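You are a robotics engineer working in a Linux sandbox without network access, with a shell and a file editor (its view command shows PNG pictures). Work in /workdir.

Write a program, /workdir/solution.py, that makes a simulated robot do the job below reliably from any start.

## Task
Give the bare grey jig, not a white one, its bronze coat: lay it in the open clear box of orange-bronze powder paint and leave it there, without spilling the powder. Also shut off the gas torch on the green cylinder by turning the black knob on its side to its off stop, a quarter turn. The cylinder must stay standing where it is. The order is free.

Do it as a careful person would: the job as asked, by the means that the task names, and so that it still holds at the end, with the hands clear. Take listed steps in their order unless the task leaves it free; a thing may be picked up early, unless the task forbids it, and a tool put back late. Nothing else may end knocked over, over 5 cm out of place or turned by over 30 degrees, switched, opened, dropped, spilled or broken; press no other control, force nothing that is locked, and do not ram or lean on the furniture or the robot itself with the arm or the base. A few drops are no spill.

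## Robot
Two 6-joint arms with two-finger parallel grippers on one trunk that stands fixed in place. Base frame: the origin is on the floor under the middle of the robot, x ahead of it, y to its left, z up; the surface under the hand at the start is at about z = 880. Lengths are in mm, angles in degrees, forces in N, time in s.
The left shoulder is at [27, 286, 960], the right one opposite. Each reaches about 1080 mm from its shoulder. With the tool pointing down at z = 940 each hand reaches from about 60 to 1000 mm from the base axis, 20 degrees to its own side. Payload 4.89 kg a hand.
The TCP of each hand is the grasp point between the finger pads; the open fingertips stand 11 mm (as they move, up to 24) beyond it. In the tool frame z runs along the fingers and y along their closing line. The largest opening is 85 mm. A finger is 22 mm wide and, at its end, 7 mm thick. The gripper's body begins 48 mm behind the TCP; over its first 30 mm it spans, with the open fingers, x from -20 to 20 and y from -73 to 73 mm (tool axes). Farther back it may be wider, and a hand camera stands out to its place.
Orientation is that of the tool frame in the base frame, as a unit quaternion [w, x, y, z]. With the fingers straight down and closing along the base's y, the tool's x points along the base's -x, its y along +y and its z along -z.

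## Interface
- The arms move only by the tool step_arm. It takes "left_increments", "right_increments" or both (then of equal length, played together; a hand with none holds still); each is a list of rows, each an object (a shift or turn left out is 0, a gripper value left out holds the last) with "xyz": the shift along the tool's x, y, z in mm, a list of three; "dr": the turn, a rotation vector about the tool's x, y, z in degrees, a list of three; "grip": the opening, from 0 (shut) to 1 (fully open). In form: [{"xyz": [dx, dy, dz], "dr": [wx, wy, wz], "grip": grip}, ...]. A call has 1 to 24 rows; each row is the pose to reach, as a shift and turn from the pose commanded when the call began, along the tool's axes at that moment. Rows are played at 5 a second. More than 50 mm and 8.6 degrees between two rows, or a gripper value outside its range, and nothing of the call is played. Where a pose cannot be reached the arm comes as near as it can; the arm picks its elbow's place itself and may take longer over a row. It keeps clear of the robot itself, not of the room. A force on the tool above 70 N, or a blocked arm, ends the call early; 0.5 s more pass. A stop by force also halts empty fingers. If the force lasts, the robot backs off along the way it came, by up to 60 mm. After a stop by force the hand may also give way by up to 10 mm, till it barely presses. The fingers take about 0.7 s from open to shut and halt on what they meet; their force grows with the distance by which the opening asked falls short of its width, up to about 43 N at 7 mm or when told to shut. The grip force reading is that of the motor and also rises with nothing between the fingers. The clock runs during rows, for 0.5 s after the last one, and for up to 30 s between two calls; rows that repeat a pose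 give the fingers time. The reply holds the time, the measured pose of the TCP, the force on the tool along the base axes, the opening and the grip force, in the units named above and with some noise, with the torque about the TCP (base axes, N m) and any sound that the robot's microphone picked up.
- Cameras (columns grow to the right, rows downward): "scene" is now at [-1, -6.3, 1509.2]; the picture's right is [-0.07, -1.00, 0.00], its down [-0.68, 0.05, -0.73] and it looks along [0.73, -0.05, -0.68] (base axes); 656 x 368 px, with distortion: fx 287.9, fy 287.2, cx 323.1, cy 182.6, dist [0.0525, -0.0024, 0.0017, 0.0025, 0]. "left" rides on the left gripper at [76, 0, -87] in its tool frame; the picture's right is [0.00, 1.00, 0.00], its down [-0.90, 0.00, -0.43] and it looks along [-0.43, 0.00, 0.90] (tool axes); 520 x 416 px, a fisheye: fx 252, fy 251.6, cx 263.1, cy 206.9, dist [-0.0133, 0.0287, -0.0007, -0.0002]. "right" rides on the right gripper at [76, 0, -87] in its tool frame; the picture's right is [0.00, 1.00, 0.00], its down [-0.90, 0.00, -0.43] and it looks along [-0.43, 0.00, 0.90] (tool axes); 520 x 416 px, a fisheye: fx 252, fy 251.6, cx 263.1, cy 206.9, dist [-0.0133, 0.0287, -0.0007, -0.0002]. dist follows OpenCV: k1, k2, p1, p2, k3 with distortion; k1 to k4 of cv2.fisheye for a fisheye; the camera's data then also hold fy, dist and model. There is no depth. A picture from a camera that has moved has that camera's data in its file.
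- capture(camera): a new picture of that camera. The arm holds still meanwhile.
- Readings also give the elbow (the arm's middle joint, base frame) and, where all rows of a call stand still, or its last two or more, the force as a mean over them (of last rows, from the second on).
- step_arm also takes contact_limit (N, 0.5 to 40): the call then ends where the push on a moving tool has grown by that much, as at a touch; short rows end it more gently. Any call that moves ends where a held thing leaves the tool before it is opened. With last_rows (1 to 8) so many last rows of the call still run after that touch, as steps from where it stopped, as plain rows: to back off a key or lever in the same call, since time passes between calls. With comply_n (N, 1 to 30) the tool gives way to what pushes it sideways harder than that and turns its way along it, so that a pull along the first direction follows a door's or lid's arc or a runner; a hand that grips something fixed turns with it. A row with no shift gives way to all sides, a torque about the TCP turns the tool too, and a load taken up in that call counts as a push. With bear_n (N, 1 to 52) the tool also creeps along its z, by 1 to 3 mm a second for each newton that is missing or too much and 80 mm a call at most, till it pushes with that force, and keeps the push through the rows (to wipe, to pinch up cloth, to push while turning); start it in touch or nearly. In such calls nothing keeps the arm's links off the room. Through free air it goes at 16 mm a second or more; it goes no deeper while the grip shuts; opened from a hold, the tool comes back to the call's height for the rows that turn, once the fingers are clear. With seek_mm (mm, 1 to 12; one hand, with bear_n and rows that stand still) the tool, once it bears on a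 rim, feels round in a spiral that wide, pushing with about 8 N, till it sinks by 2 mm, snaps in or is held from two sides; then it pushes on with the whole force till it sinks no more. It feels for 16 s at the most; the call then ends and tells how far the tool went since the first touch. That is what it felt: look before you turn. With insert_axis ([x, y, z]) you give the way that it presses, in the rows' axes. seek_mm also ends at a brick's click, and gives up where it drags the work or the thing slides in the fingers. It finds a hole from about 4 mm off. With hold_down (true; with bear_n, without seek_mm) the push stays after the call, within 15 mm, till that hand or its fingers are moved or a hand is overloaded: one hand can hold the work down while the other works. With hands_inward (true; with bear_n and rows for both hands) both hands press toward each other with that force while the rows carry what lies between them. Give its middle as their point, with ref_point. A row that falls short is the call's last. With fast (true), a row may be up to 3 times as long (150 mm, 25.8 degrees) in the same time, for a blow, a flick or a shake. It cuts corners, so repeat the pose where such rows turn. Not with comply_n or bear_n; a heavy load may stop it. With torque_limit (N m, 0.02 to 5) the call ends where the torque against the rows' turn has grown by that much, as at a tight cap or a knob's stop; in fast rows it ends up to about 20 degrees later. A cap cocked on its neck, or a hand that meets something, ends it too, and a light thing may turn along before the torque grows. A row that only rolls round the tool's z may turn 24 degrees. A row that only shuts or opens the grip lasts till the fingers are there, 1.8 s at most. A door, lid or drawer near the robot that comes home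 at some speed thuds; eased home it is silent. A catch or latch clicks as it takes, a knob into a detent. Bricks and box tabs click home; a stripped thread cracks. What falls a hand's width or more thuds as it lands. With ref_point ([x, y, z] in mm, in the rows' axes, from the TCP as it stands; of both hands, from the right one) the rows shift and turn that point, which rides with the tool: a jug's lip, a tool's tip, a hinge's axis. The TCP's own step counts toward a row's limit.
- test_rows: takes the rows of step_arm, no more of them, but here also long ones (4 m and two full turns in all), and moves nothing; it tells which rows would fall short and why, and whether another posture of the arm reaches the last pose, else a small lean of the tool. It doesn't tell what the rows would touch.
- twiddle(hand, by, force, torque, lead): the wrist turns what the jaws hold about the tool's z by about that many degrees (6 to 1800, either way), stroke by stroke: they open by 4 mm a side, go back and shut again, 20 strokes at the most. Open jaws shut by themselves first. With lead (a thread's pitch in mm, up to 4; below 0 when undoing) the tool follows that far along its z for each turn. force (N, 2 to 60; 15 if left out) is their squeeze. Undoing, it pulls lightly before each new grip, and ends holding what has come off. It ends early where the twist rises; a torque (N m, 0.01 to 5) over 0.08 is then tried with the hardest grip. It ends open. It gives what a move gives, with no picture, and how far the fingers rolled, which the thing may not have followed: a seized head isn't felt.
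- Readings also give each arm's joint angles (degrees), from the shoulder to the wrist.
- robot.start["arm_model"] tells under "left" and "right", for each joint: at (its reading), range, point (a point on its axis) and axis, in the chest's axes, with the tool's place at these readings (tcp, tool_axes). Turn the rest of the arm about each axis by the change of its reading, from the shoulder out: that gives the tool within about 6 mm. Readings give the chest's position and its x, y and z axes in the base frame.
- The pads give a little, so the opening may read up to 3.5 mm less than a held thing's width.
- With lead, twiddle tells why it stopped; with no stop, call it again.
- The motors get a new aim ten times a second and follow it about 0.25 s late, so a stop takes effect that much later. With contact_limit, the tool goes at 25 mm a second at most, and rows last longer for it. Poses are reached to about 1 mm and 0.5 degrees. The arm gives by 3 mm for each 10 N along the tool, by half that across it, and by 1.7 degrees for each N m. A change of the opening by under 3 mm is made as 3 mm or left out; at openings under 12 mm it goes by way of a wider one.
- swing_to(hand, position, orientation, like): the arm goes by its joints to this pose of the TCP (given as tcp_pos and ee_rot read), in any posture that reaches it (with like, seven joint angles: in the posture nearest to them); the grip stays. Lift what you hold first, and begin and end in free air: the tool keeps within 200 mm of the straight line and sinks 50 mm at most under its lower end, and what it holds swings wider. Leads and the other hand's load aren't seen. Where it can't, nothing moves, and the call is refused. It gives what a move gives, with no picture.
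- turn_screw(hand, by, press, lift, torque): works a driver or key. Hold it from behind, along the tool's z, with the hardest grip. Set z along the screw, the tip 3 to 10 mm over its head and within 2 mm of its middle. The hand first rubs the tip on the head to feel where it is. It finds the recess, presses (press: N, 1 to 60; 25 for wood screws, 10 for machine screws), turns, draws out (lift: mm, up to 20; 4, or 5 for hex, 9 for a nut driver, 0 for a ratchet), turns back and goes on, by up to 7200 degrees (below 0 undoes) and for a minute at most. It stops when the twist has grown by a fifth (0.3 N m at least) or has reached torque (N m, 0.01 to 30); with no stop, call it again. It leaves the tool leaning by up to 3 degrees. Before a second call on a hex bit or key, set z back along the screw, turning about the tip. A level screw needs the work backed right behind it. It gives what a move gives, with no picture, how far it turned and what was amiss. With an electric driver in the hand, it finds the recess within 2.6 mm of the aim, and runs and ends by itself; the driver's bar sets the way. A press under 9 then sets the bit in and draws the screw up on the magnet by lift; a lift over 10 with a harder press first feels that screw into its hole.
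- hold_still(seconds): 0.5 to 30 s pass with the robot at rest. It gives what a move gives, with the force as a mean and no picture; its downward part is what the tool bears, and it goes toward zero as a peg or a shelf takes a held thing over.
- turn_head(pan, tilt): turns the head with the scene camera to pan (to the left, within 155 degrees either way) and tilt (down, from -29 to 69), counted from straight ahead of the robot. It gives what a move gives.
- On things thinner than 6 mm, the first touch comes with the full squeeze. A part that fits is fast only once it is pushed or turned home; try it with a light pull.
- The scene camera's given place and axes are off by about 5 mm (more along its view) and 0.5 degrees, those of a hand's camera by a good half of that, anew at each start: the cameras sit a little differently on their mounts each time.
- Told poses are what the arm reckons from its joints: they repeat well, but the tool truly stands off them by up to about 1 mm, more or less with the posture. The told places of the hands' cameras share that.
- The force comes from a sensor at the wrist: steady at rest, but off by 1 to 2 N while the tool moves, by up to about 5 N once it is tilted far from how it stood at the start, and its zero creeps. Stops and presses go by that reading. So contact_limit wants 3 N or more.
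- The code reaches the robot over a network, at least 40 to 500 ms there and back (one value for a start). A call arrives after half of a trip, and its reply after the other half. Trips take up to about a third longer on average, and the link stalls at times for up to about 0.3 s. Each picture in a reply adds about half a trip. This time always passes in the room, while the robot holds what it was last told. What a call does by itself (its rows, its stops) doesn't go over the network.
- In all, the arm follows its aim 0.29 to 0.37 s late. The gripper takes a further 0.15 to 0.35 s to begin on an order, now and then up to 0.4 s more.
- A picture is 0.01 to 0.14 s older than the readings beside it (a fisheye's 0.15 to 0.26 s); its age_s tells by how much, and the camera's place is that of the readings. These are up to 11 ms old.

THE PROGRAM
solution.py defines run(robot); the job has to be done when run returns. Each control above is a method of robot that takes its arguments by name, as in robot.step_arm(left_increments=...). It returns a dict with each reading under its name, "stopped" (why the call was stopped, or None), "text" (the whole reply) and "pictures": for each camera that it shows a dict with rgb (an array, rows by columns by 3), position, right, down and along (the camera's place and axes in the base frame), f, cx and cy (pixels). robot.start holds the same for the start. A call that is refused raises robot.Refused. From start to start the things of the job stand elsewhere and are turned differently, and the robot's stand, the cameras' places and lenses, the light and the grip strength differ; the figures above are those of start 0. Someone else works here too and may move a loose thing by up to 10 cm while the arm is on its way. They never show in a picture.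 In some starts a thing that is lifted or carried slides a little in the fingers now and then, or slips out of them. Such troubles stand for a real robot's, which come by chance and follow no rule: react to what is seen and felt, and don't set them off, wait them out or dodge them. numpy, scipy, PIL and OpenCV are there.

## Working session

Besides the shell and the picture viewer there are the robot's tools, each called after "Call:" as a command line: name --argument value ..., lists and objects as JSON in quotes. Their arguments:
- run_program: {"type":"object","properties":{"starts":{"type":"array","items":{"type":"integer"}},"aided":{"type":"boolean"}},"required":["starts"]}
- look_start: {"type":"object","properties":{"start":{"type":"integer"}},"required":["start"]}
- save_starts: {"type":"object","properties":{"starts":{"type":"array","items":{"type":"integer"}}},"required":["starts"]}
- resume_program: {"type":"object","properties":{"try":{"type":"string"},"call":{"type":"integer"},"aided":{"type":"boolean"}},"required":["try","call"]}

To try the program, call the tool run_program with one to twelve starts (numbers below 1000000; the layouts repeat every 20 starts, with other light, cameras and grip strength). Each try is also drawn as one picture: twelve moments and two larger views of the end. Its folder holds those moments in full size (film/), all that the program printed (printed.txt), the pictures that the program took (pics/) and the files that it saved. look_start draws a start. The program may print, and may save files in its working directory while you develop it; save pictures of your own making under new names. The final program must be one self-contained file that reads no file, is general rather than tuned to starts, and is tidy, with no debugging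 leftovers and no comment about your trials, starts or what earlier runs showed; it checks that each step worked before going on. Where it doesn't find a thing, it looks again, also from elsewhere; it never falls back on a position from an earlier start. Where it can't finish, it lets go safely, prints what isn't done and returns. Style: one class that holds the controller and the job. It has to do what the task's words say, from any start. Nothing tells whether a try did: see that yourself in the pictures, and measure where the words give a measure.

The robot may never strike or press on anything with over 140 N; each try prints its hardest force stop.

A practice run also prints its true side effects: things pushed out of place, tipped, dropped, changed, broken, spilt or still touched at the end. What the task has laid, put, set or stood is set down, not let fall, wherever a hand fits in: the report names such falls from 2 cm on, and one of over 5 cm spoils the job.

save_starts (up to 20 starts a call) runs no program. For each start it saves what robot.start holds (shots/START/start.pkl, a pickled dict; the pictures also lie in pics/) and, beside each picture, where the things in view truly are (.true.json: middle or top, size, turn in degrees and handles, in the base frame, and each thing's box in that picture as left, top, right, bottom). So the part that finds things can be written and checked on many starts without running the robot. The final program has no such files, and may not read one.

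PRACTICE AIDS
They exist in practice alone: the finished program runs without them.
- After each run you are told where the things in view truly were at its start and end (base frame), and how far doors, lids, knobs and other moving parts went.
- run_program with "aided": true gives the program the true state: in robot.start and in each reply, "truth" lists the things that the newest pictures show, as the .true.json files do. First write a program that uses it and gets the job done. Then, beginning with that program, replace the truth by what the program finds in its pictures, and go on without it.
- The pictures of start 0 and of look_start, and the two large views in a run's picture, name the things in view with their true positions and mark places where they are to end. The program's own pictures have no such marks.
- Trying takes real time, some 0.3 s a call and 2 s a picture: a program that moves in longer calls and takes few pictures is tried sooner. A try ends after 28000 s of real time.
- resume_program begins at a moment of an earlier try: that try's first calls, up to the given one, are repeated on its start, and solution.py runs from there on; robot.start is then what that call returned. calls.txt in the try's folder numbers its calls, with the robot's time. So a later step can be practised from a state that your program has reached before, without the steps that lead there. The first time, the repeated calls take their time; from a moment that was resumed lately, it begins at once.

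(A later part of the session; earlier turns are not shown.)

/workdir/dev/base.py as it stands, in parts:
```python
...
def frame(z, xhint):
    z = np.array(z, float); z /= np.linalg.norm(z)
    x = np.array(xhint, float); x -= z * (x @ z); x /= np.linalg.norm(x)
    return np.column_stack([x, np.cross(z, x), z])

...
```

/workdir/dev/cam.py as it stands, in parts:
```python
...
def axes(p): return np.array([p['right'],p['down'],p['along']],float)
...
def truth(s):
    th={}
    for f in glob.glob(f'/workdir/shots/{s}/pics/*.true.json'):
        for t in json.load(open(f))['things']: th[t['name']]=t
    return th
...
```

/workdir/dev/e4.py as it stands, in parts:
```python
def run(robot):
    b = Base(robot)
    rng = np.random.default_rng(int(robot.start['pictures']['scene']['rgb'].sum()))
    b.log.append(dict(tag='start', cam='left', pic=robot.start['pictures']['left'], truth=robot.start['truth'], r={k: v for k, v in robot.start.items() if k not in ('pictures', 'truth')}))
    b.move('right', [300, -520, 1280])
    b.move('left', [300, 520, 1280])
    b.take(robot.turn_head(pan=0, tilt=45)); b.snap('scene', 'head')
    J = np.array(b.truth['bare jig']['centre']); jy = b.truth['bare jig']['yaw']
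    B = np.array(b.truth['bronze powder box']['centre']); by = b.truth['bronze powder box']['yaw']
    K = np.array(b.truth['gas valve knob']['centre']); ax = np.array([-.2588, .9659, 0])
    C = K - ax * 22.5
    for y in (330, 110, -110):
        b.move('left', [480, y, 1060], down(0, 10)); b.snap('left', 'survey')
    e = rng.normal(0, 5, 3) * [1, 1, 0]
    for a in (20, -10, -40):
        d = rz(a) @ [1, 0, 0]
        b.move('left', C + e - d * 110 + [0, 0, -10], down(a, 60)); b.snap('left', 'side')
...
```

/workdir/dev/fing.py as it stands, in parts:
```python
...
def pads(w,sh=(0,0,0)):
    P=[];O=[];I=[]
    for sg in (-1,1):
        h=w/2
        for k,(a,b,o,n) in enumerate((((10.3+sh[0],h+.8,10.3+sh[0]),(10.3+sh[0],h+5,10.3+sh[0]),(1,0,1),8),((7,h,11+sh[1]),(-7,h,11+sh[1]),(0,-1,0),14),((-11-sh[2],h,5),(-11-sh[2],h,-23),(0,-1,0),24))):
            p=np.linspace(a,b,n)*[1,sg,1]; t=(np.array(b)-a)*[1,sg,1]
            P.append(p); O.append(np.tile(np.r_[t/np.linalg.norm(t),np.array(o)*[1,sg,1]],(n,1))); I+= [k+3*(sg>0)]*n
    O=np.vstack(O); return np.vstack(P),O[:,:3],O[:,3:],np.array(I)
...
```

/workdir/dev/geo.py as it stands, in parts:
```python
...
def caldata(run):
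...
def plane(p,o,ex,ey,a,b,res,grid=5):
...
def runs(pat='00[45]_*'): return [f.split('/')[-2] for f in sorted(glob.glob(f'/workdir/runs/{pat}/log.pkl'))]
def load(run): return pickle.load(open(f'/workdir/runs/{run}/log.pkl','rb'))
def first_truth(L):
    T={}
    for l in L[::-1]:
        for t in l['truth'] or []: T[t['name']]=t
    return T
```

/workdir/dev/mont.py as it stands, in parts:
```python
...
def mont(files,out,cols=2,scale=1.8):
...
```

View /workdir/pics/a.png

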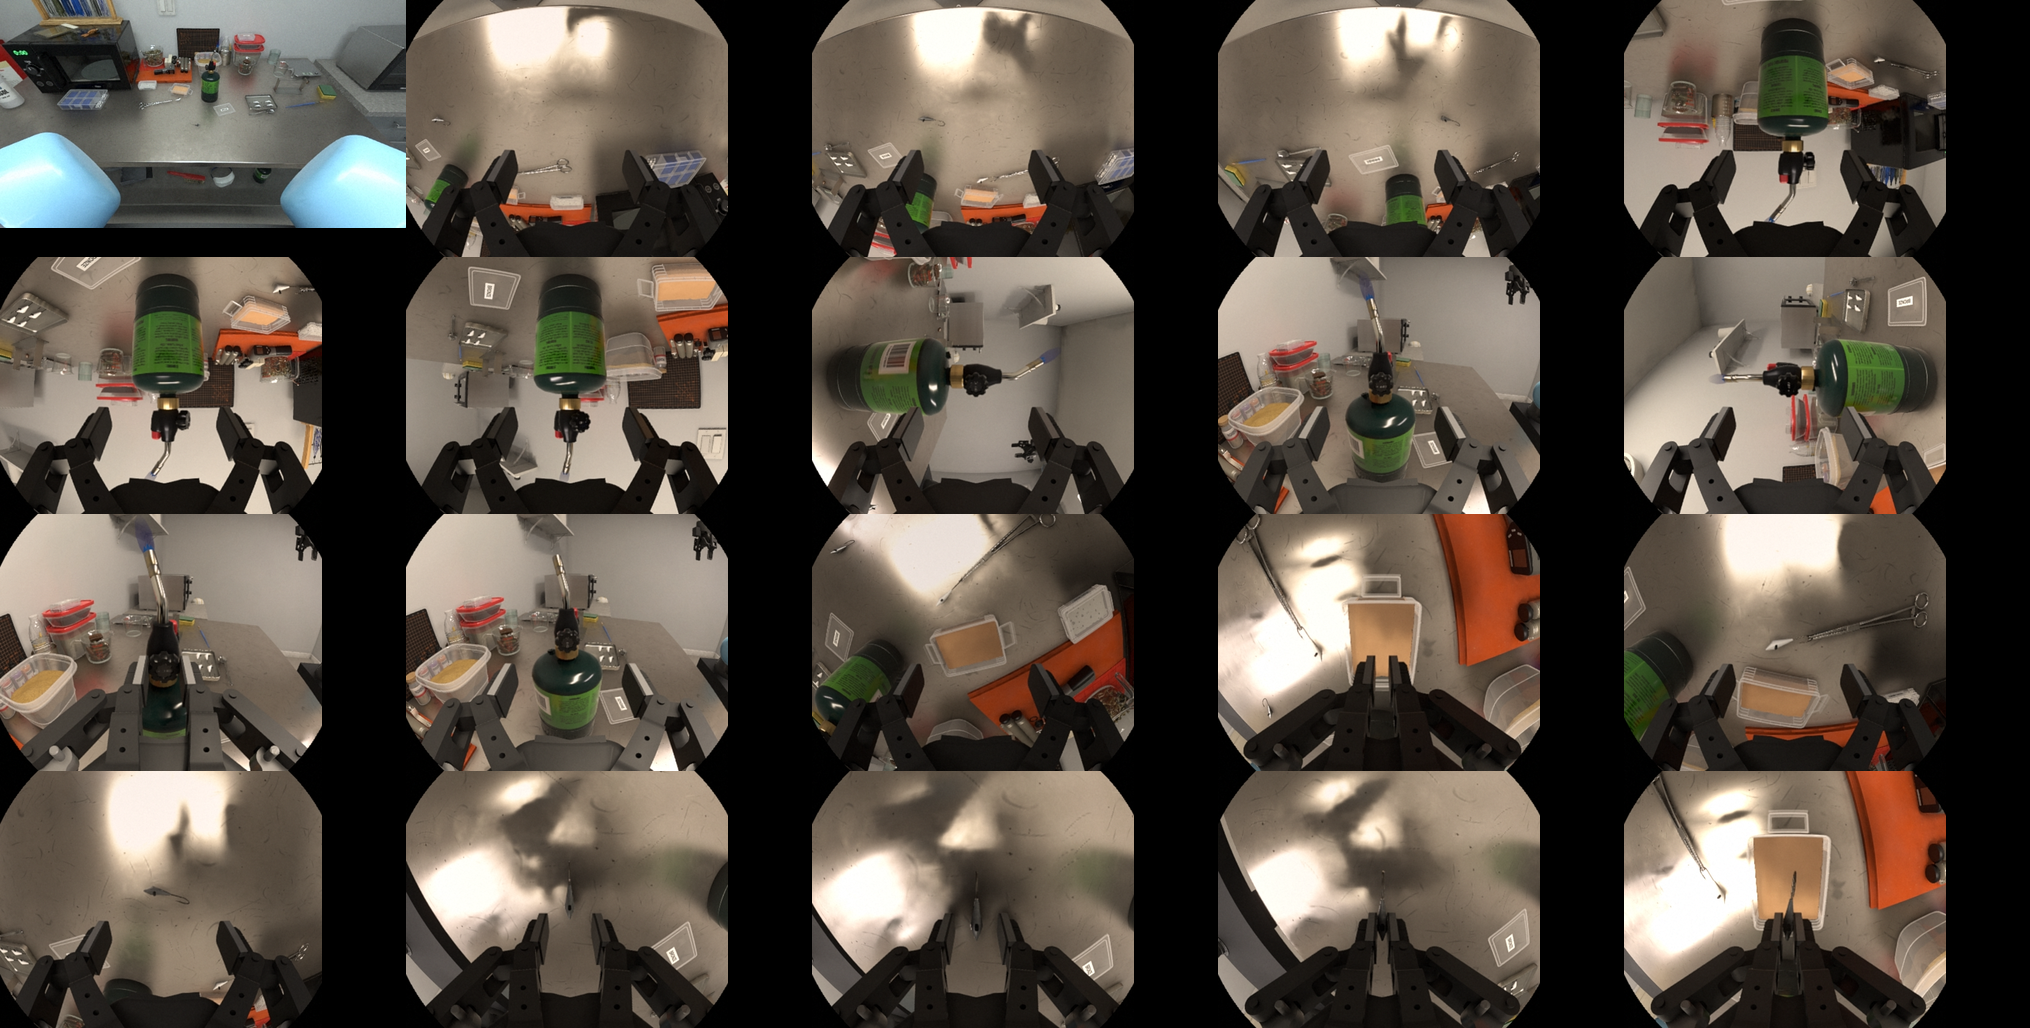

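```bash
mkdir -p /workdir/src; cd /workdir/dev; python -c "
from geo import *
L,T,d=caldata('005_start3'); T=first_truth(L)
K=np.array(T['gas valve knob']['centre']); ax=np.array([-.2588,.9659,0]); C=K-22.5*ax; C[2]=880
print(C,T['propane cylinder'])
ims=[]
for i in (5,7,8,9):
    p=L[i]['pic']; v=C-p['position']; v[2]=0; v/=np.linalg.norm(v); ex=np.array([v[1],-v[0],0])
    ims.append(plane(p,C,ex,np.array([0,0,1.]),(-70,70),(80,340),.28,grid=10))
mont(ims,'/workdir/pics/a.png',4,1)
"
```

```text
[766.823   -53.73275 880.     ] {'name': 'propane cylinder', 'centre': [766.0, -54.0, 963.0], 'size': [99.0, 99.0, 166.0], 'yaw': -75.0, 'tilt': 0, 'foot_top_z': [880.0, 1045.0]}
```

View /workdir/pics/a.png

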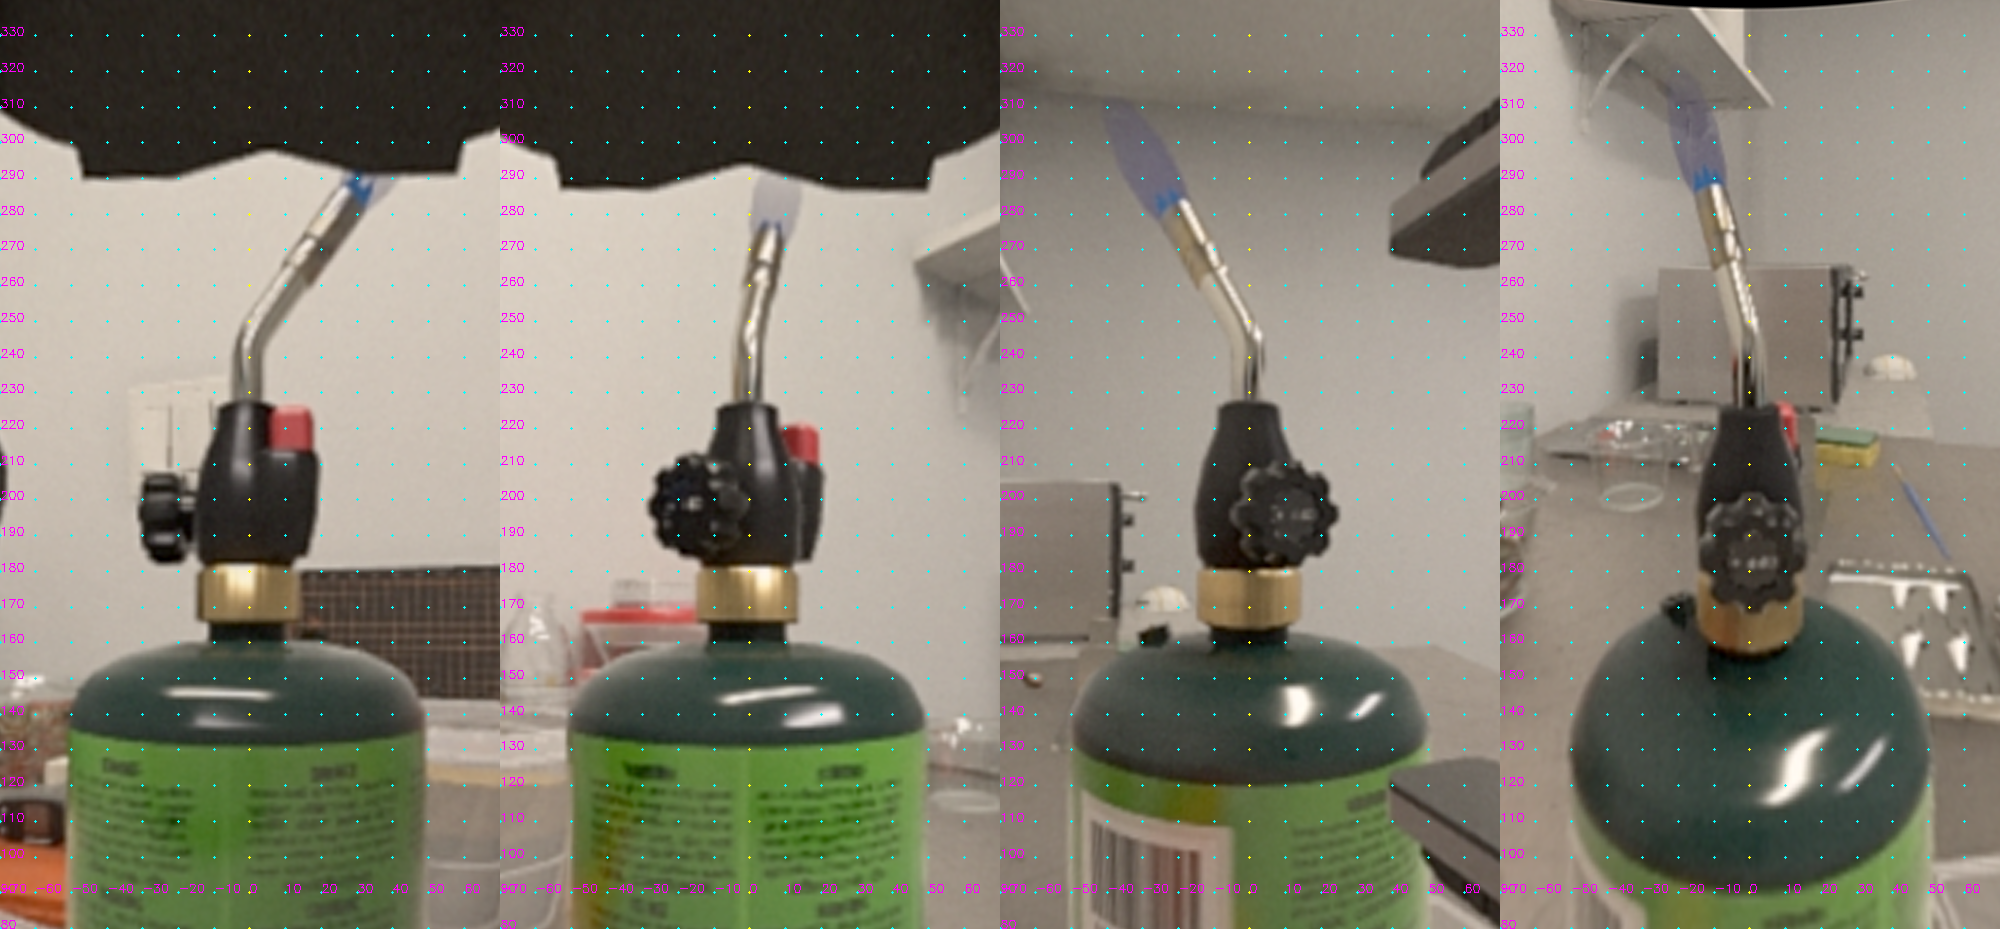

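```bash
cd /workdir/src; cat > p0_head.py <<'EOF'
"""Shuts off the gas torch and lays the bare jig in the bronze powder, with the left hand.

Lengths are in mm and angles in degrees. Places are in the base frame unless said otherwise.
"""
from types import SimpleNamespace

import cv2
import numpy as np
from scipy.ndimage import map_coordinates, maximum_filter
from scipy.optimize import least_squares
from scipy.spatial.transform import Rotation

TABLE = 880.0
UP = np.array([0.0, 0.0, 1.0])

# The gripper and its camera, in the tool frame.
FULL_OPENING = 85.0
TIP_REACH = 24.0
CAMERA_PLACE = np.array([76.3, 0.0, -86.6])
CAMERA_AXES = np.array([[0.0, 1.0, 0.0], [-0.9024, 0.0, -0.431], [-0.431, 0.0, 0.9024]])

# The torch, from the foot of the cylinder, with x toward the knob.
KNOB = np.array([22.5, 0.0, 196.0])
FLAME = np.array([-43.0, -15.0, 303.0])

# The powder box: half sizes of the powder's top, and heights over the table.
POWDER_HALF = np.array([46.0, 34.0])
POWDER_HEIGHT = 16.0
RIM_HEIGHT = 32.0


def about_z(angle):
    return Rotation.from_euler('z', angle, degrees=True).as_matrix()


def heading(angle):
    return about_z(angle)[:, 0]


def bearing(vector):
    return float(np.degrees(np.arctan2(vector[1], vector[0])))


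def wrap(angle, period=360.0):
    return (angle + period / 2) % period - period / 2


def at_height(point, z):
    return np.array([point[0], point[1], z], float)


def gap(a, b):
    """Level distance between two places."""
    return float(np.hypot(a[0] - b[0], a[1] - b[1]))


def downward(yaw=0.0, pitch=0.0):
    """Tool axes with the fingers down, then raised by pitch toward the heading yaw."""
    tilt = Rotation.from_euler('y', -pitch, degrees=True).as_matrix()
    return about_z(yaw) @ tilt @ np.diag([-1.0, 1.0, -1.0])


def level(yaw, roll=0.0):
    """Tool axes with the fingers level along the heading yaw and the camera on top."""
    return downward(yaw, 90) @ about_z(180 + roll)


def lattice(*ranges):
    """All combinations of the given values, along the last axis."""
    return np.stack(np.meshgrid(*ranges, indexing='ij'), -1).astype(float)


def lathe(profile, centre=(0, 0, 0), axis=2):
    """Points on a round body, from its (radius, place along the axis) pairs."""
    turn = np.linspace(0, 2 * np.pi, 24, endpoint=False)
    rings = [np.c_[r * np.cos(turn), r * np.sin(turn), np.full(len(turn), h)] for r, h in profile]
    return np.roll(np.vstack(rings), axis - 2, axis=1) + centre


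def project(view, points):
    """Picture coordinates (column, row) of points."""
    x, y, z = np.moveaxis((points - view.position) @ view.axes.T, -1, 0)
    if view.fisheye:
        radius = np.hypot(x, y) + 1e-9
        angle = np.arctan2(radius, z)
        scale = angle * np.polyval([*view.dist[::-1], 1], angle * angle) / radius
        x, y = x * scale, y * scale
    else:
        k1, k2, p1, p2, k3 = view.dist
        x, y = np.clip([x, y] / np.maximum(z, 1.0), -2, 2)
        r2 = x * x + y * y
        scale = np.polyval([k3, k2, k1, 1], r2)
        x, y = (x * scale + 2 * p1 * x * y + p2 * (r2 + 2 * x * x),
                y * scale + 2 * p2 * x * y + p1 * (r2 + 2 * y * y))
    return np.stack([x, y], -1) * view.focal + view.centre


def sample(image, pixels):
    return map_coordinates(image, [pixels[..., 1], pixels[..., 0]], order=1, mode='nearest')


def edge_contrast(image, pixels, normals, reach):
    """Near 1 where the log picture gets brighter along the normals, near 0 where it is even."""
    return np.tanh((sample(image, pixels + reach * normals) - sample(image, pixels - reach * normals)) / 0.4)


def find_edges(image, pixels, normals, reach):
    """The steepest rise in brightness along each normal, and whether it is a clear one."""
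    steps = np.arange(-reach - 1, reach + 1.01, 0.25)
    profile = sample(image, pixels[:, None] + steps[:, None] * normals[:, None])
    rise, steps = profile[:, 8:] - profile[:, :-8], steps[4:-4]
    weight = np.maximum(rise - 0.6 * rise.max(1, keepdims=True), 0)
    weight *= abs(steps - steps[rise.argmax(1), None]) < 1.6
    offset = (weight * steps).sum(1) / (weight.sum(1) + 1e-9)
    return pixels + offset[:, None] * normals, rise.max(1) > 10


def silhouette(view, parts):
    """Mask of the convex parts in a view, with points on their rims and the normals there."""
    mask = np.zeros(view.rgb.shape[:2], np.uint8)
    points, normals = [], []
    for part in parts:
        pixels = project(view, part).astype(np.float32)
        hull = cv2.convexHull(pixels, returnPoints=False).ravel()
        cv2.fillConvexPoly(mask, np.round(pixels[hull] * 16).astype(np.int32), 1, shift=4)
        loop = np.r_[hull, hull[0]]
        sides = np.diff(pixels[loop], axis=0)
        lengths = np.linalg.norm(sides, axis=1) + 1e-9
        run = np.r_[0, np.cumsum(lengths)]
        stops = np.arange(0, run[-1], 2.0)
        points.append(np.column_stack([np.interp(stops, run, axis) for axis in part[loop].T]))
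        normals.append((sides[:, ::-1] * [1, -1] / lengths[:, None])[np.searchsorted(run, stops, 'right') - 1])
    return mask, np.vstack(points), np.vstack(normals)


EOF
cat > /workdir/dev/t_torch.py <<'EOF'
import sys; sys.path.insert(0,'/workdir/src'); sys.path.insert(0,'/workdir/dev')
from p0_head import *
from geo import runs, load, first_truth, mont
import time
def gripper_parts(w):
    tip = 12.5 if w > 80 else TIP_REACH + 2
    parts=[lattice([-39,39],[-40,40],[-75,-62]).reshape(-1,3)]
    for s in (-1,1):
        parts.append(lattice([-12,12],[s*(w/2-1),s*(w/2+15)],[tip-45,tip]).reshape(-1,3))
        parts.append(np.vstack([lattice([-21,21],[s*(w/2-2),s*(w/2+31)],[tip-60,tip-40]).reshape(-1,3), lattice([-21,21],[s*5,s*60],[-80]).reshape(-1,3)]))
    return parts
def mkview(p,w):
    v=SimpleNamespace(rgb=p['rgb'].astype(np.float32),position=np.array(p['position'],float),axes=np.array([p['right'],p['down'],p['along']],float),focal=np.array([p['f'],p['fy']]),centre=np.array([p['cx'],p['cy']]),dist=p['dist'],fisheye=p['model']=='fisheye')
    return v
if __name__=='__main__':
    L=load('005_start3'); ims=[]
    for i in (5,11,14,17,20,21):
        l=L[i]; v=mkview(l['pic'],0); v.position=CAMERA_PLACE; v.axes=CAMERA_AXES
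        m,_,_=silhouette(v,gripper_parts(l['r']['left_gripper_width']))
        im=(255*(v.rgb/255)**.6).astype(np.uint8); cv2.drawContours(im,cv2.findContours(m,cv2.RETR_LIST,cv2.CHAIN_APPROX_NONE)[0],-1,(0,255,0),1); cv2.circle(im,tuple(int(c) for c in v.centre),250,(255,0,0)); ims.append(im)
    mont(ims,'/workdir/pics/a.png',3,1.1)
EOF
cd /workdir/dev; python t_torch.py
```

```text
(no output)
```

View /workdir/pics/a.png

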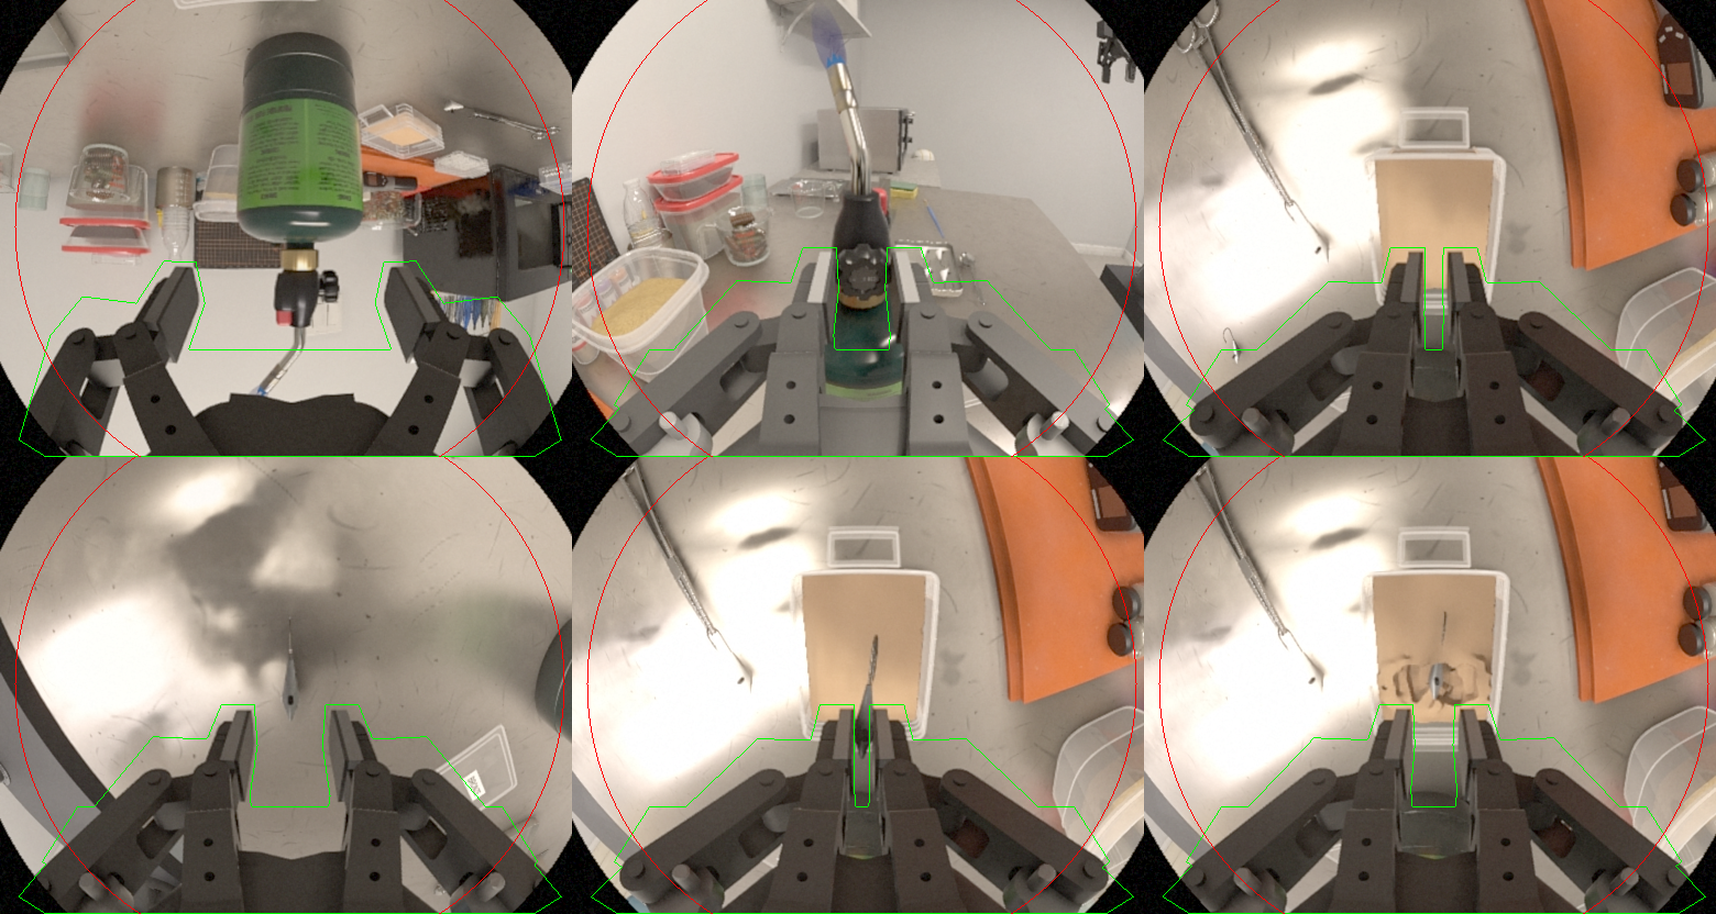

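```bash
cd /workdir/src; cat > p2_views.py <<'EOF'
    # ---- Pictures ----

    def make_view(self, picture, opening=None):
        """A picture with its camera model and the pixels that show the room; opening is the hand's."""
        view = SimpleNamespace(
            rgb=picture['rgb'].astype(np.float32), position=np.array(picture['position'], float),
            axes=np.array([picture['right'], picture['down'], picture['along']], float),
            focal=np.array([picture['f'], picture['fy']]), centre=np.array([picture['cx'], picture['cy']]),
            dist=picture['dist'], fisheye=picture['model'] == 'fisheye')
        view.log = np.log(view.rgb + 8)
        rows, columns = np.indices(view.rgb.shape[:2])
        view.seen = np.zeros(rows.shape, np.float32)
        view.seen[2:-2, 2:-2] = 1
        if opening is not None:
            mounted = SimpleNamespace(**{**vars(view), 'position': CAMERA_PLACE, 'axes': CAMERA_AXES})
            if opening > FULL_OPENING - 2:
                self.measure_mount(mounted)
            view.told_position = view.position
            self.apply_mount(view)
            mounted.position = CAMERA_PLACE + self.mount_offset()
            view.seen[silhouette(mounted, self.gripper_parts(opening))[0] > 0] = 0
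            view.seen[np.hypot(columns - view.centre[0], rows - view.centre[1]) > view.focal[0]] = 0
        return view

    @staticmethod
    def gripper_parts(opening):
        """Convex hulls of the gripper's body and fingers, in the tool frame."""
        tip = 14 if opening > FULL_OPENING - 5 else TIP_REACH + 2
        half = opening / 2
        parts = [lattice([-39, 39], [-40, 40], [-75, -66]).reshape(-1, 3)]
        pad = lattice([-13, 13], [half - 2, half + 15], [tip - 45, tip]).reshape(-1, 3)
        link = np.vstack([lattice([-21, 21], [half - 2, half + 31], [tip - 60, tip - 40]).reshape(-1, 3),
                          lattice([-21, 21], [5, 60], [-80]).reshape(-1, 3)])
        return parts + [part * [1, side, 1] for part in (pad, link) for side in (-1, 1)]

    def measure_mount(self, view):
        """Measures how far the hand camera sits off its told place, from the edges of the open pads."""
        half = FULL_OPENING / 2
        edges = (((10.9, half + 0.8, 10.9), (10.9, half + 5, 10.9), (1, 0, 1), 8),
                 ((7, half, 11), (-7, half, 11), (0, -1, 0), 14),
                 ((-11, half, 5), (-11, half, -23), (0, -1, 0), 24))
        points, normals = [], []
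        for start, end, outward, count in edges:
            for mirror in ([1, 1, 1], [1, -1, 1]):
                line = np.linspace(start, end, count) * mirror
                pixels = project(view, line)
                normal = np.gradient(pixels, axis=0)[:, ::-1] * [1, -1]
                side = ((project(view, line + np.multiply(outward, mirror)) - pixels) * normal).sum(1)
                points.append(line)
                normals.append(normal * (np.sign(side) / np.linalg.norm(normal, axis=1))[:, None])
        points, normals = np.vstack(points), np.vstack(normals)
        grey = view.rgb.mean(2)
        offsets = lattice(*[np.arange(-8, 9)] * 3).reshape(-1, 3)
        scores = edge_contrast(np.log(grey + 8), project(view, points - offsets[:, None]), normals, 1.5).mean(1)
        offset = offsets[scores.argmax()]
        for reach in (2.5, 2.0, 1.5):
            found, clear = find_edges(grey, project(view, points - offset), normals, reach)

            def misfit(trial):
                return np.r_[((project(view, points - trial) - found) * normals).sum(1) * clear, trial / 20]
            offset = least_squares(misfit, offset, loss='soft_l1', f_scale=0.3).x
        self.mounts.append(np.r_[scores.max(), offset])

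    def mount_offset(self):
        """The hand camera's offset in the tool frame, from the clearest measurements."""
        mounts = np.array(self.mounts)
        return np.median(mounts[mounts[:, 0] >= mounts[:, 0].max() - 0.08, 1:], axis=0)

    def apply_mount(self, view):
        view.position = view.told_position + view.axes.T @ CAMERA_AXES @ self.mount_offset()

EOF
cat > p3_torch.py <<'EOF'
    # ---- Seeing the torch ----

    @staticmethod
    def torch_parts(whole=True):
        """Convex parts of the torch in its own frame; without whole, those round about its axis."""
        parts = [lathe([(47.8, 60), (47.8, 133), (46, 141), (41, 149), (32, 156), (12, 161)]),
                 lathe([(11.3, 160), (11.3, 167)]),
                 lathe([(14.4, 166), (14.4, 181)]),
                 lathe([(13.5, 181), (14.7, 197), (14, 205), (10.8, 215), (8, 226)])]
        if whole:
            parts += [lathe([(12, 17), (13, 19), (13, 26.5), (11.5, 28.5)], (0, 0, KNOB[2]), axis=0),
                      lathe([(6, 0), (6, 18)], (0, 0, KNOB[2]), axis=0),
                      lathe([(5.5, 183), (6.5, 210), (5.5, 222)], (-13.4, 7.7, 0)),
                      lathe([(4.2, 226), (4.2, 243)]),
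                      np.vstack([lathe([(5, 243)]), lathe([(5.5, 283)], (-28, -10, 0))])]
        return parts

    def torch_rim(self, view, foot, azimuth, whole=True):
        """Points, in the torch's frame, of its dark outline that this view can see, with their normals."""
        axes = about_z(azimuth)
        mask, points, normals = silhouette(view, [part @ axes.T + foot for part in self.torch_parts(whole)])
        pixels = project(view, points)
        points = (points - foot) @ axes
        keep = sample(mask.astype(np.float32), pixels + 2 * normals) < 0.1
        keep &= sample(view.seen, pixels + 3 * normals) > 0.9
        keep &= (points[:, 2] > 134) & (points[:, 2] < 275)
        return points[keep], normals[keep]

    def torch_contrast(self, views, feet, azimuth, whole=True, reach=2.0):
        """How well the torch's outline shows in the views, for each of several places of its foot."""
        scores = []
        for view in views:
            points, normals = self.torch_rim(view, feet.mean(0), azimuth, whole)
            pixels = project(view, points @ about_z(azimuth).T + feet[:, None])
            scores.append(edge_contrast(view.log[..., 2], pixels, normals, reach))
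        scores = np.hstack(scores)
        return scores.sum(1) / max(scores.shape[1], 60)

    def refine_torch(self, views, foot, azimuth):
        """Fits the torch's foot and the knob's azimuth to the edges in the views."""
        pose = np.r_[foot, azimuth]
        for reach in (4.0, 3.0, 2.0, 2.0):
            matches = []
            for view in views:
                points, normals = self.torch_rim(view, pose[:3], pose[3])
                pixels = project(view, points @ about_z(pose[3]).T + pose[:3])
                found, clear = find_edges(view.rgb[..., 2], pixels, normals, reach)
                trust = clear * np.where((points[:, 2] > 164) & (points[:, 2] < 228), 1.0, 0.4)
                matches.append((view, points, normals * trust[:, None], found))

            def misfit(trial):
                axes = about_z(trial[3])
                errors = [((project(view, points @ axes.T + trial[:3]) - found) * normals).sum(1)
                          for view, points, normals, found in matches]
                return np.concatenate([*errors, (trial - pose) / 5])
            pose = least_squares(misfit, pose, loss='soft_l1', f_scale=0.5).x
        return SimpleNamespace(foot=pose[:3], azimuth=pose[3], knob=pose[:3] + about_z(pose[3]) @ KNOB,
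                               score=self.torch_contrast(views, pose[None, :3], pose[3])[0])

    def fit_torch(self, views, guess):
        """Searches round a rough place of the cylinder's foot, and over all azimuths of the knob."""
        for view in views:
            self.apply_mount(view)
        feet = guess + lattice(*[np.arange(-36, 37, 2)] * 2, [-3, 0, 3]).reshape(-1, 3)
        foot = feet[self.torch_contrast(views, feet, 0, whole=False, reach=3.0).argmax()]
        feet = foot + lattice(*[np.arange(-3, 4, 1.5)] * 3).reshape(-1, 3)
        azimuths = np.arange(0, 360, 8)
        scores = np.array([self.torch_contrast(views, feet, azimuth) for azimuth in azimuths])
        turn, place = np.unravel_index(scores.argmax(), scores.shape)
        self.dbg = scores.max(1)
        return self.refine_torch(views, feet[place], azimuths[turn])

EOF
cat > /workdir/dev/h.py <<'EOF'
import sys,glob,time; sys.path.insert(0,'/workdir/dev')
from geo import runs, load, first_truth, mont
import types
def build(parts):
    src=open('/workdir/src/p0_head.py').read()+'class Job:\n'+''.join(open(f'/workdir/src/{p}').read() for p in parts)
    ns={}; exec(compile(src,'sol','exec'),ns); return ns
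NS=build([f.split('/')[-1] for f in sorted(glob.glob('/workdir/src/p[2-5]*.py'))]); globals().update({k:v for k,v in NS.items() if k[0]!='_'})
np.set_printoptions(precision=2,suppress=True,linewidth=170)
def job():
    j=Job.__new__(Job); j.mounts=[]; j.table=880.; return j
def views(j,L,tags): return [j.make_view(l['pic'],l['r']['left_gripper_width'] if l['cam']=='left' else None) for l in L if l['tag'] in tags]
def gam(rgb,g=.7): return (255*(np.clip(rgb,0,255)/255)**g).astype(np.uint8)
EOF
cat > /workdir/dev/t_torch.py <<'EOF'
from h import *
rng=np.random.default_rng(0); ims=[]
for run in runs():
    L=load(run); T=first_truth(L); j=job(); views(j,L,['start','survey'])
    S=views(j,L,['side']); F=views(j,L,['face'])
    K=np.array(T['gas valve knob']['centre']); C=np.array(T['propane cylinder']['centre']); C[2]=880
    t=time.time(); r=j.fit_torch([S[0],S[2]],C+rng.uniform(-22,22,3)*[1,1,0]); t=time.time()-t
    sc=j.dbg; alt=sc[abs(wrap(np.arange(0,360,8)-r.azimuth))>30].max()
    for v in S+F: j.apply_mount(v)
    r2=j.refine_torch([S[0],S[2]]+F,r.foot,r.azimuth); r3=j.refine_torch(F,r.foot,r.azimuth)
    print(run,r.knob-K,'%.1f %.2f alt %.2f/%.2f'%(r.azimuth,r.score,alt,sc.max()),r2.knob-K,'%.1f %.2f'%(r2.azimuth,r2.score),r3.knob-K,'%.1f %.2f t%.1f'%(r3.azimuth,r3.score,t))
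    if len(ims)<10:
      for v in [S[0],S[2]]+F:
        p,n=j.torch_rim(v,r2.foot,r2.azimuth); uv=project(v,p@about_z(r2.azimuth).T+r2.foot); c=project(v,r2.foot+[0,0,200]).astype(int)-95
        im=cv2.resize(gam(v.rgb)[c[1]:c[1]+190,c[0]:c[0]+190],None,fx=2,fy=2,interpolation=cv2.INTER_CUBIC)
        for q in (uv-c+.5)*2-.5: cv2.circle(im,tuple(int(round(x)) for x in q),0,(0,255,0))
        ims.append(im)
mont(ims,'/workdir/pics/a.png',5,1)
EOF
cd /workdir/dev; python t_torch.py
```

```text
004_start0 [-0.56 -1.61 -0.06] 104.8 0.84 alt 0.67/0.82 [-0.16 -1.93  0.23] 103.9 0.68 [-0.15 -3.01  0.48] 104.2 0.62 t0.6
004_start13 [-1.09 -0.22 -2.93] 105.0 0.79 alt 0.63/0.82 [-0.02 -1.08 -1.55] 104.0 0.60 [ 0.18 -3.03 -0.65] 104.7 0.63 t0.7
004_start2 [-0.52 -0.51 -0.66] 104.7 0.81 alt 0.64/0.83 [ 0.46 -0.83 -0.25] 103.9 0.67 [ 0.42 -1.82  0.09] 104.7 0.63 t0.6
005_start1 [-0.54 -1.59 -0.07] 104.7 0.82 alt 0.65/0.82 [-0.02 -1.79  0.51] 104.2 0.69 [-0.01 -2.28  0.89] 104.4 0.64 t0.6
005_start10 [ 0.21 -1.31 -0.76] 103.9 0.81 alt 0.62/0.83 [ 0.73 -1.63 -0.18] 104.1 0.68 [ 0.77 -2.37  0.17] 104.4 0.65 t0.6
005_start17 [-0.97 -1.37 -1.47] 105.0 0.81 alt 0.65/0.82 [ 0.66 -1.82 -0.49] 103.8 0.67 [ 0.83 -2.84  0.2 ] 104.2 0.65 t0.6
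005_start18 [-0.35 -0.28 -0.92] 104.4 0.81 alt 0.64/0.82 [ 0.59 -0.86 -0.2 ] 103.4 0.66 [ 0.61 -2.5   0.34] 104.4 0.64 t0.5
005_start3 [-0.29  0.78 -0.65] 105.5 0.80 alt 0.65/0.81 [ 0.74  0.22 -0.02] 103.8 0.64 [ 0.71 -1.86  0.54] 104.7 0.63 t0.6
005_start4 [-0.93  0.36  0.24] 105.2 0.81 alt 0.64/0.82 [0.62 0.43 0.78] 104.7 0.68 [0.69 0.5  1.02] 105.1 0.62 t0.5
005_start7 [-1.45 -0.64 -0.71] 105.9 0.80 alt 0.64/0.83 [ 0.23 -1.13  0.03] 103.8 0.65 [ 0.44 -2.5   0.52] 104.3 0.62 t0.5
005_start9 [-0.5  -0.53 -1.23] 104.6 0.81 alt 0.64/0.81 [ 0.23 -1.07 -0.49] 103.6 0.67 [ 0.07 -2.52  0.15] 104.5 0.64 t0.6
```

View /workdir/pics/a.png

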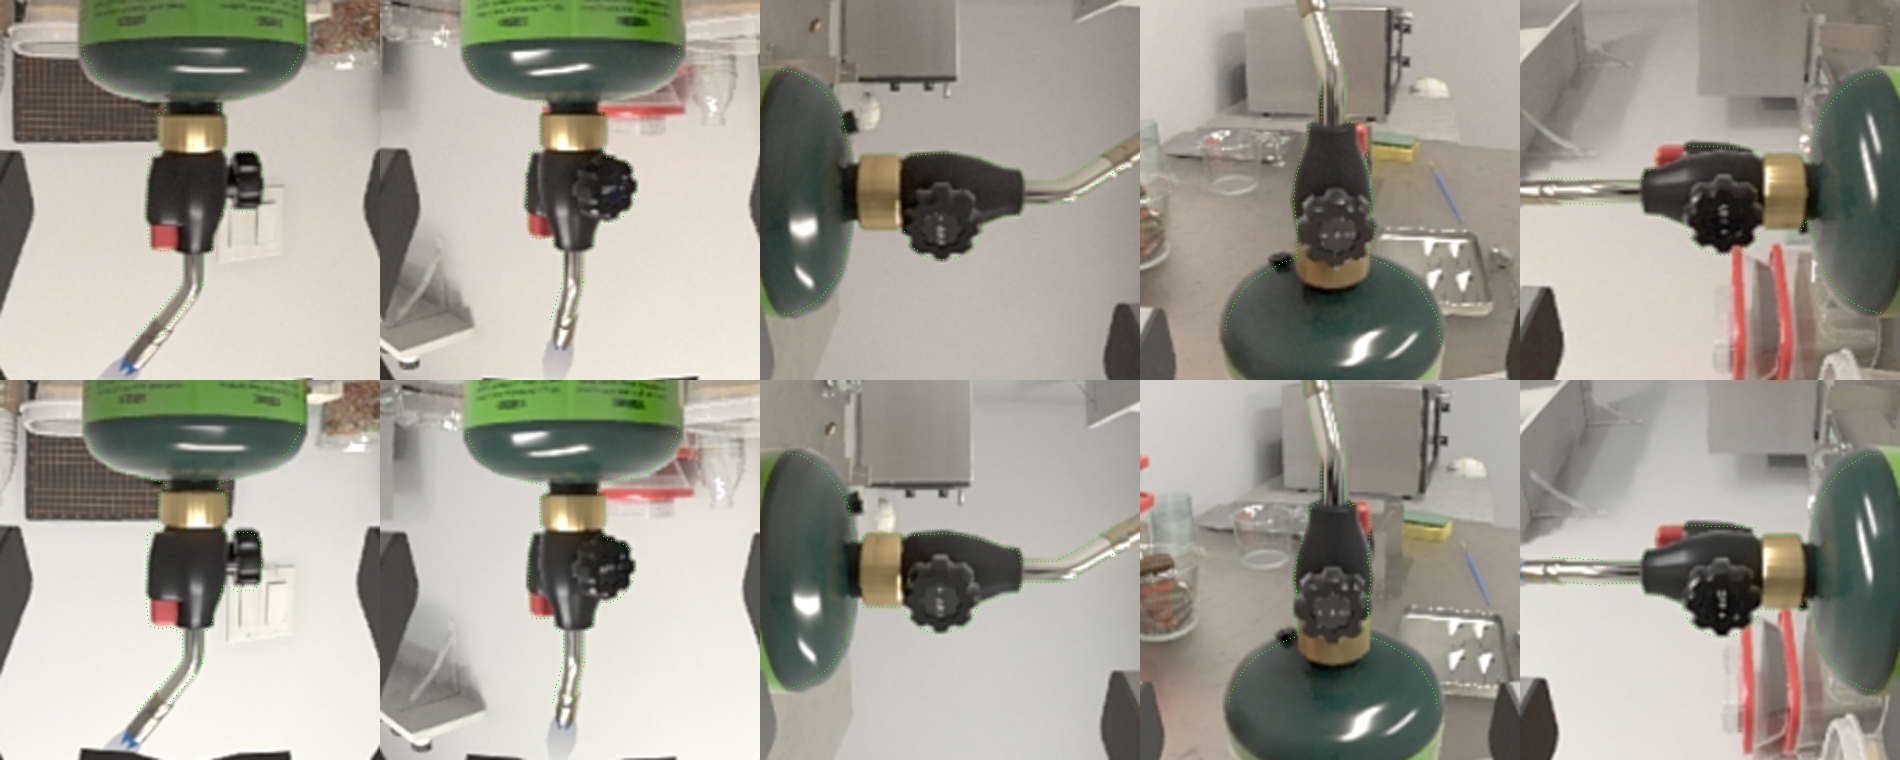

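```bash
cd /workdir/dev; cat > t_bias.py <<'EOF'
from h import *
import copy
A=[]
for run in runs():
    L=load(run); T=first_truth(L); j=job(); views(j,L,['start','survey'])
    V=views(j,L,['side','face'])
    for v in V: j.apply_mount(v)
    C=np.array(T['propane cylinder']['centre']); C[2]=880
    r=j.refine_torch(V,C,105.)
    M=[]
    for v in V:
        p,n=j.torch_rim(v,r.foot,r.azimuth); f,c=find_edges(v.rgb[...,2],project(v,p@about_z(r.azimuth).T+r.foot),n,2.5); M.append((v,p,n*c[:,None],f))
    def mis(x):
        e=[]
        for v,p,n,f in M:
            w=copy.copy(v); Rt=v.axes.T@CAMERA_AXES; w.position=v.position+Rt@x[4:7]; w.axes=Rotation.from_rotvec(np.radians(x[7:10])).as_matrix()@v.axes
            e.append(((project(w,p@about_z(x[3]).T+x[:3])-f)*n).sum(1))
        return np.concatenate(e+[x[7:10]*3,(x[:3]-C)*10])
    x=least_squares(mis,np.r_[r.foot,r.azimuth,np.zeros(6)],loss='soft_l1',f_scale=.5).x
    A.append(np.r_[x[:3]-C,x[3:]]); print(run,A[-1],j.mount_offset(),np.array(j.mounts)[:,0])
print(np.mean(A,0),np.std(A,0))
EOF
python t_bias.py
```

```text
004_start0 [ -0.94  -1.6    1.09 103.99   1.91   1.14   0.38   0.71   0.25  -0.27] [ 0.78 -1.61  3.63] [0.62 0.7  0.74 0.87 0.84 0.91 0.87 0.54 0.8  0.67]
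004_start13 [ -0.85  -0.01  -0.86 104.7    1.76  -1.56  -0.66   0.7   -0.45  -0.12] [1.46 2.49 1.4 ] [0.61 0.72 0.73 0.88 0.91 0.91 0.87 0.63 0.8  0.68]
004_start2 [ -0.33  -0.28   0.6  104.4    1.03   1.14  -0.6    0.37   0.25  -0.19] [-1.86  1.01  3.92] [0.73 0.7  0.9  0.94 0.97 0.95 0.91 0.48 0.81 0.68]
005_start1 [  0.19  -1.     1.34 104.67   2.18  -0.1   -0.03   0.73  -0.09   0.02] [-0.81 -0.61  2.33] [0.59 0.71 0.71 0.88 0.86 0.91 0.81 0.64 0.78 0.61]
005_start10 [  1.01  -0.86   0.53 104.6    1.01   0.72  -0.55   0.39   0.15   0.13] [-1.58  1.95  3.54] [0.72 0.54 0.82 0.94 0.96 0.85 0.92 0.51 0.82 0.63]
005_start17 [  0.57  -0.5    0.34 104.59   1.31   0.27  -1.23   0.46  -0.09  -0.15] [0.07 1.81 4.42] [0.5  0.65 0.76 0.92 0.95 0.96 0.9  0.62 0.78 0.6 ]
005_start18 [  0.52   0.01   0.64 104.27   0.92   0.56  -0.7    0.42   0.16  -0.01] [-2.79 -4.2   0.42] [0.59 0.81 0.86 0.93 0.91 0.89 0.84 0.62 0.79 0.64]
005_start3 [  0.93   0.59   0.76 104.34   0.24   0.94  -0.94   0.2    0.29  -0.26] [-3.74 -0.7   3.36] [0.57 0.65 0.74 0.89 0.93 0.85 0.82 0.55 0.81 0.62]
005_start4 [  1.3    0.71   1.51 104.92   2.77  -0.67   0.84   0.87  -0.26  -0.33] [-1.62 -3.43  1.  ] [0.69 0.64 0.74 0.88 0.83 0.85 0.79 0.59 0.79 0.61]
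005_start7 [  0.18  -0.06   0.68 104.45   0.82  -2.6   -1.03   0.34  -0.84  -0.18] [-4.12 -1.24  4.07] [0.67 0.61 0.71 0.91 0.91 0.86 0.83 0.61 0.78 0.63]
005_start9 [  0.45  -0.52   0.32 104.25   1.26   0.19  -0.58   0.49   0.05  -0.14] [-0.17 -0.57  5.31] [0.56 0.66 0.71 0.85 0.87 0.89 0.84 0.56 0.82 0.58]
[  0.27  -0.32   0.63 104.47   1.38   0.    -0.46   0.52  -0.05  -0.14] [0.7  0.65 0.6  0.25 0.68 1.13 0.59 0.2  0.33 0.13]
```

```bash
cd /workdir/src; cat > p4_box.py <<'EOF'
    # ---- Seeing the cylinder and the box ----

    @staticmethod
    def top_view(view, low, high, z, pitch):
        """The view laid onto a level rectangle: its places, log colours and where it is seen."""
        places = lattice(np.arange(low[0], high[0], pitch), np.arange(low[1], high[1], pitch), [z])[:, :, 0]
        pixels = project(view, places).astype(np.float32)
        colours = cv2.remap(view.log, pixels, None, cv2.INTER_LINEAR, borderMode=cv2.BORDER_REPLICATE)
        return places, colours, cv2.remap(view.seen, pixels, None, cv2.INTER_LINEAR) > 0.99

    @staticmethod
    def tints(view):
        """Log red/green, green/blue and brightness, each against the middle value of the picture."""
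        red, green, blue = np.moveaxis(cv2.GaussianBlur(view.log, (0, 0), 0.7), -1, 0)
        usable = (view.seen > 0) & (view.rgb.max(2) < 250)
        return [tint - np.median(tint[usable]) for tint in (red - green, green - blue, green)]

    def spot_cylinder(self, view):
        """The place on the table that best explains a green label of the cylinder's size, or None."""
        warm, yellow, _ = self.tints(view)
        green = np.clip(np.minimum(-warm, yellow) / 0.3, 0, 1) * view.seen
        feet = lattice(np.arange(350, 1050, 5), np.arange(-650, 650, 5), [self.table]).reshape(-1, 3)
        front = (view.position - feet) * [1, 1, 0]
        front /= np.linalg.norm(front, axis=1, keepdims=True) + 1e-9
        side = np.cross(UP, front)

        def greenness(spots):
            return np.mean([sample(green, project(view, feet + a * front + b * side + h * UP))
                            for a, b, h in spots], axis=0)
        label = [(a, b, h) for a, b in ((48, 0), (43, 20), (43, -20), (29, 38), (29, -38)) for h in (56, 88, 122)]
        around = [(0, b, h) for b in (-62, 62) for h in (56, 88, 122)]
        around += [(48, b, h) for b in (-15, 15) for h in (30, 146)]
        scores = greenness(label) - greenness(around)
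        self.dbg = scores, feet
        return feet[scores.argmax()] if scores.max() > 0.4 else None

    def powder_map(self, view):
        """From 0 to 1 for each pixel: how much it has the colour of the bronze powder."""
        warm, yellow, light = self.tints(view)
        misfit = ((warm - 0.19) / 0.11) ** 4 + ((yellow - 0.22) / 0.15) ** 4 + (np.minimum(light, 0) / 0.5) ** 4
        return (1 / (1 + misfit)).astype(np.float32)

    def spot_box(self, view, low, high, pitch):
        """The powder-coloured rectangle of the box's size within the given bounds, or None."""
        reach = int(70 / pitch)
        places, _, seen = self.top_view(view, np.subtract(low[:2], 70), np.add(high[:2], 70),
                                        self.table + POWDER_HEIGHT, pitch)
        seen = seen.astype(np.float32)
        powder = sample(self.powder_map(view), project(view, places)) * seen
        offsets = lattice(*[np.arange(-reach, reach + 1) * pitch] * 2)
        best = None
        for yaw in np.arange(-90, 90, 3):
            outside = (abs(offsets @ about_z(yaw)[:2, :2]) - POWDER_HALF).max(-1)
            means = []
            for zone in (outside < 0, (outside >= 0) & (outside < 12)):
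                zone = (zone / zone.sum()).astype(np.float32)
                total, share = (cv2.matchTemplate(image, zone, cv2.TM_CCORR) for image in (powder, seen))
                means.append(total / np.maximum(share, 0.55))
            _, score, _, (column, row) = cv2.minMaxLoc(means[0] - means[1])
            if best is None or score > best.score:
                best = SimpleNamespace(place=places[row + reach, column + reach], yaw=float(yaw), score=score)
        return best

EOF
cat > /workdir/dev/t_box.py <<'EOF'
from h import *
from cam import start, truth
j=job()
def rep(b,t): return '[%4.0f %4.0f] %4.0f %.2f'%(*(b.place-t['centre'])[:2],wrap(b.yaw-t['yaw'],180),b.score)
for s in range(20):
    T=truth(s); v=j.make_view(start(s)['pictures']['scene']); c=j.spot_cylinder(v); sc,feet=j.dbg
    far=np.linalg.norm(feet-feet[sc.argmax()],axis=1)>120
    b=j.spot_box(v,(350,-600),(1050,600),3)
    print(s,None if c is None else (c-T['propane cylinder']['centre'])[:2],'%.2f/%.2f'%(sc.max(),sc[far].max()),rep(b,T['bronze powder box']) if 'bronze powder box' in T else ('hidden',b.score))
for run in runs():
    L=load(run); T=first_truth(L); j=job(); views(j,L,['side']); t=T['bronze powder box']; B=np.array(t['centre'])
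    v=views(j,L,['head'])[0]; c=j.spot_cylinder(v); t0=time.time(); b=j.spot_box(v,(350,-600),(1050,600),3); t0=time.time()-t0
    print(run[4:],(c-T['propane cylinder']['centre'])[:2],'%.2f'%j.dbg[0].max(),rep(b,t),'|',' '.join(rep(j.spot_box(v,B-120,B+120,1.5),t) for v in views(j,L,['box','over','laid'])))
print(t0)
EOF
cd /workdir/dev; python t_box.py
```

```text
Traceback (most recent call last):
  File "/workdir/dev/t_box.py", line 9, in <module>
    print(s,None if c is None else (c-T['propane cylinder']['centre'])[:2],'%.2f/%.2f'%(sc.max(),sc[far].max()),rep(b,T['bronze powder box']) if 'bronze powder box' in T else ('hidden',b.score))
                                      ~^^^^^^^^^^^^^^^^^^^^
KeyError: 'propane cylinder'
```

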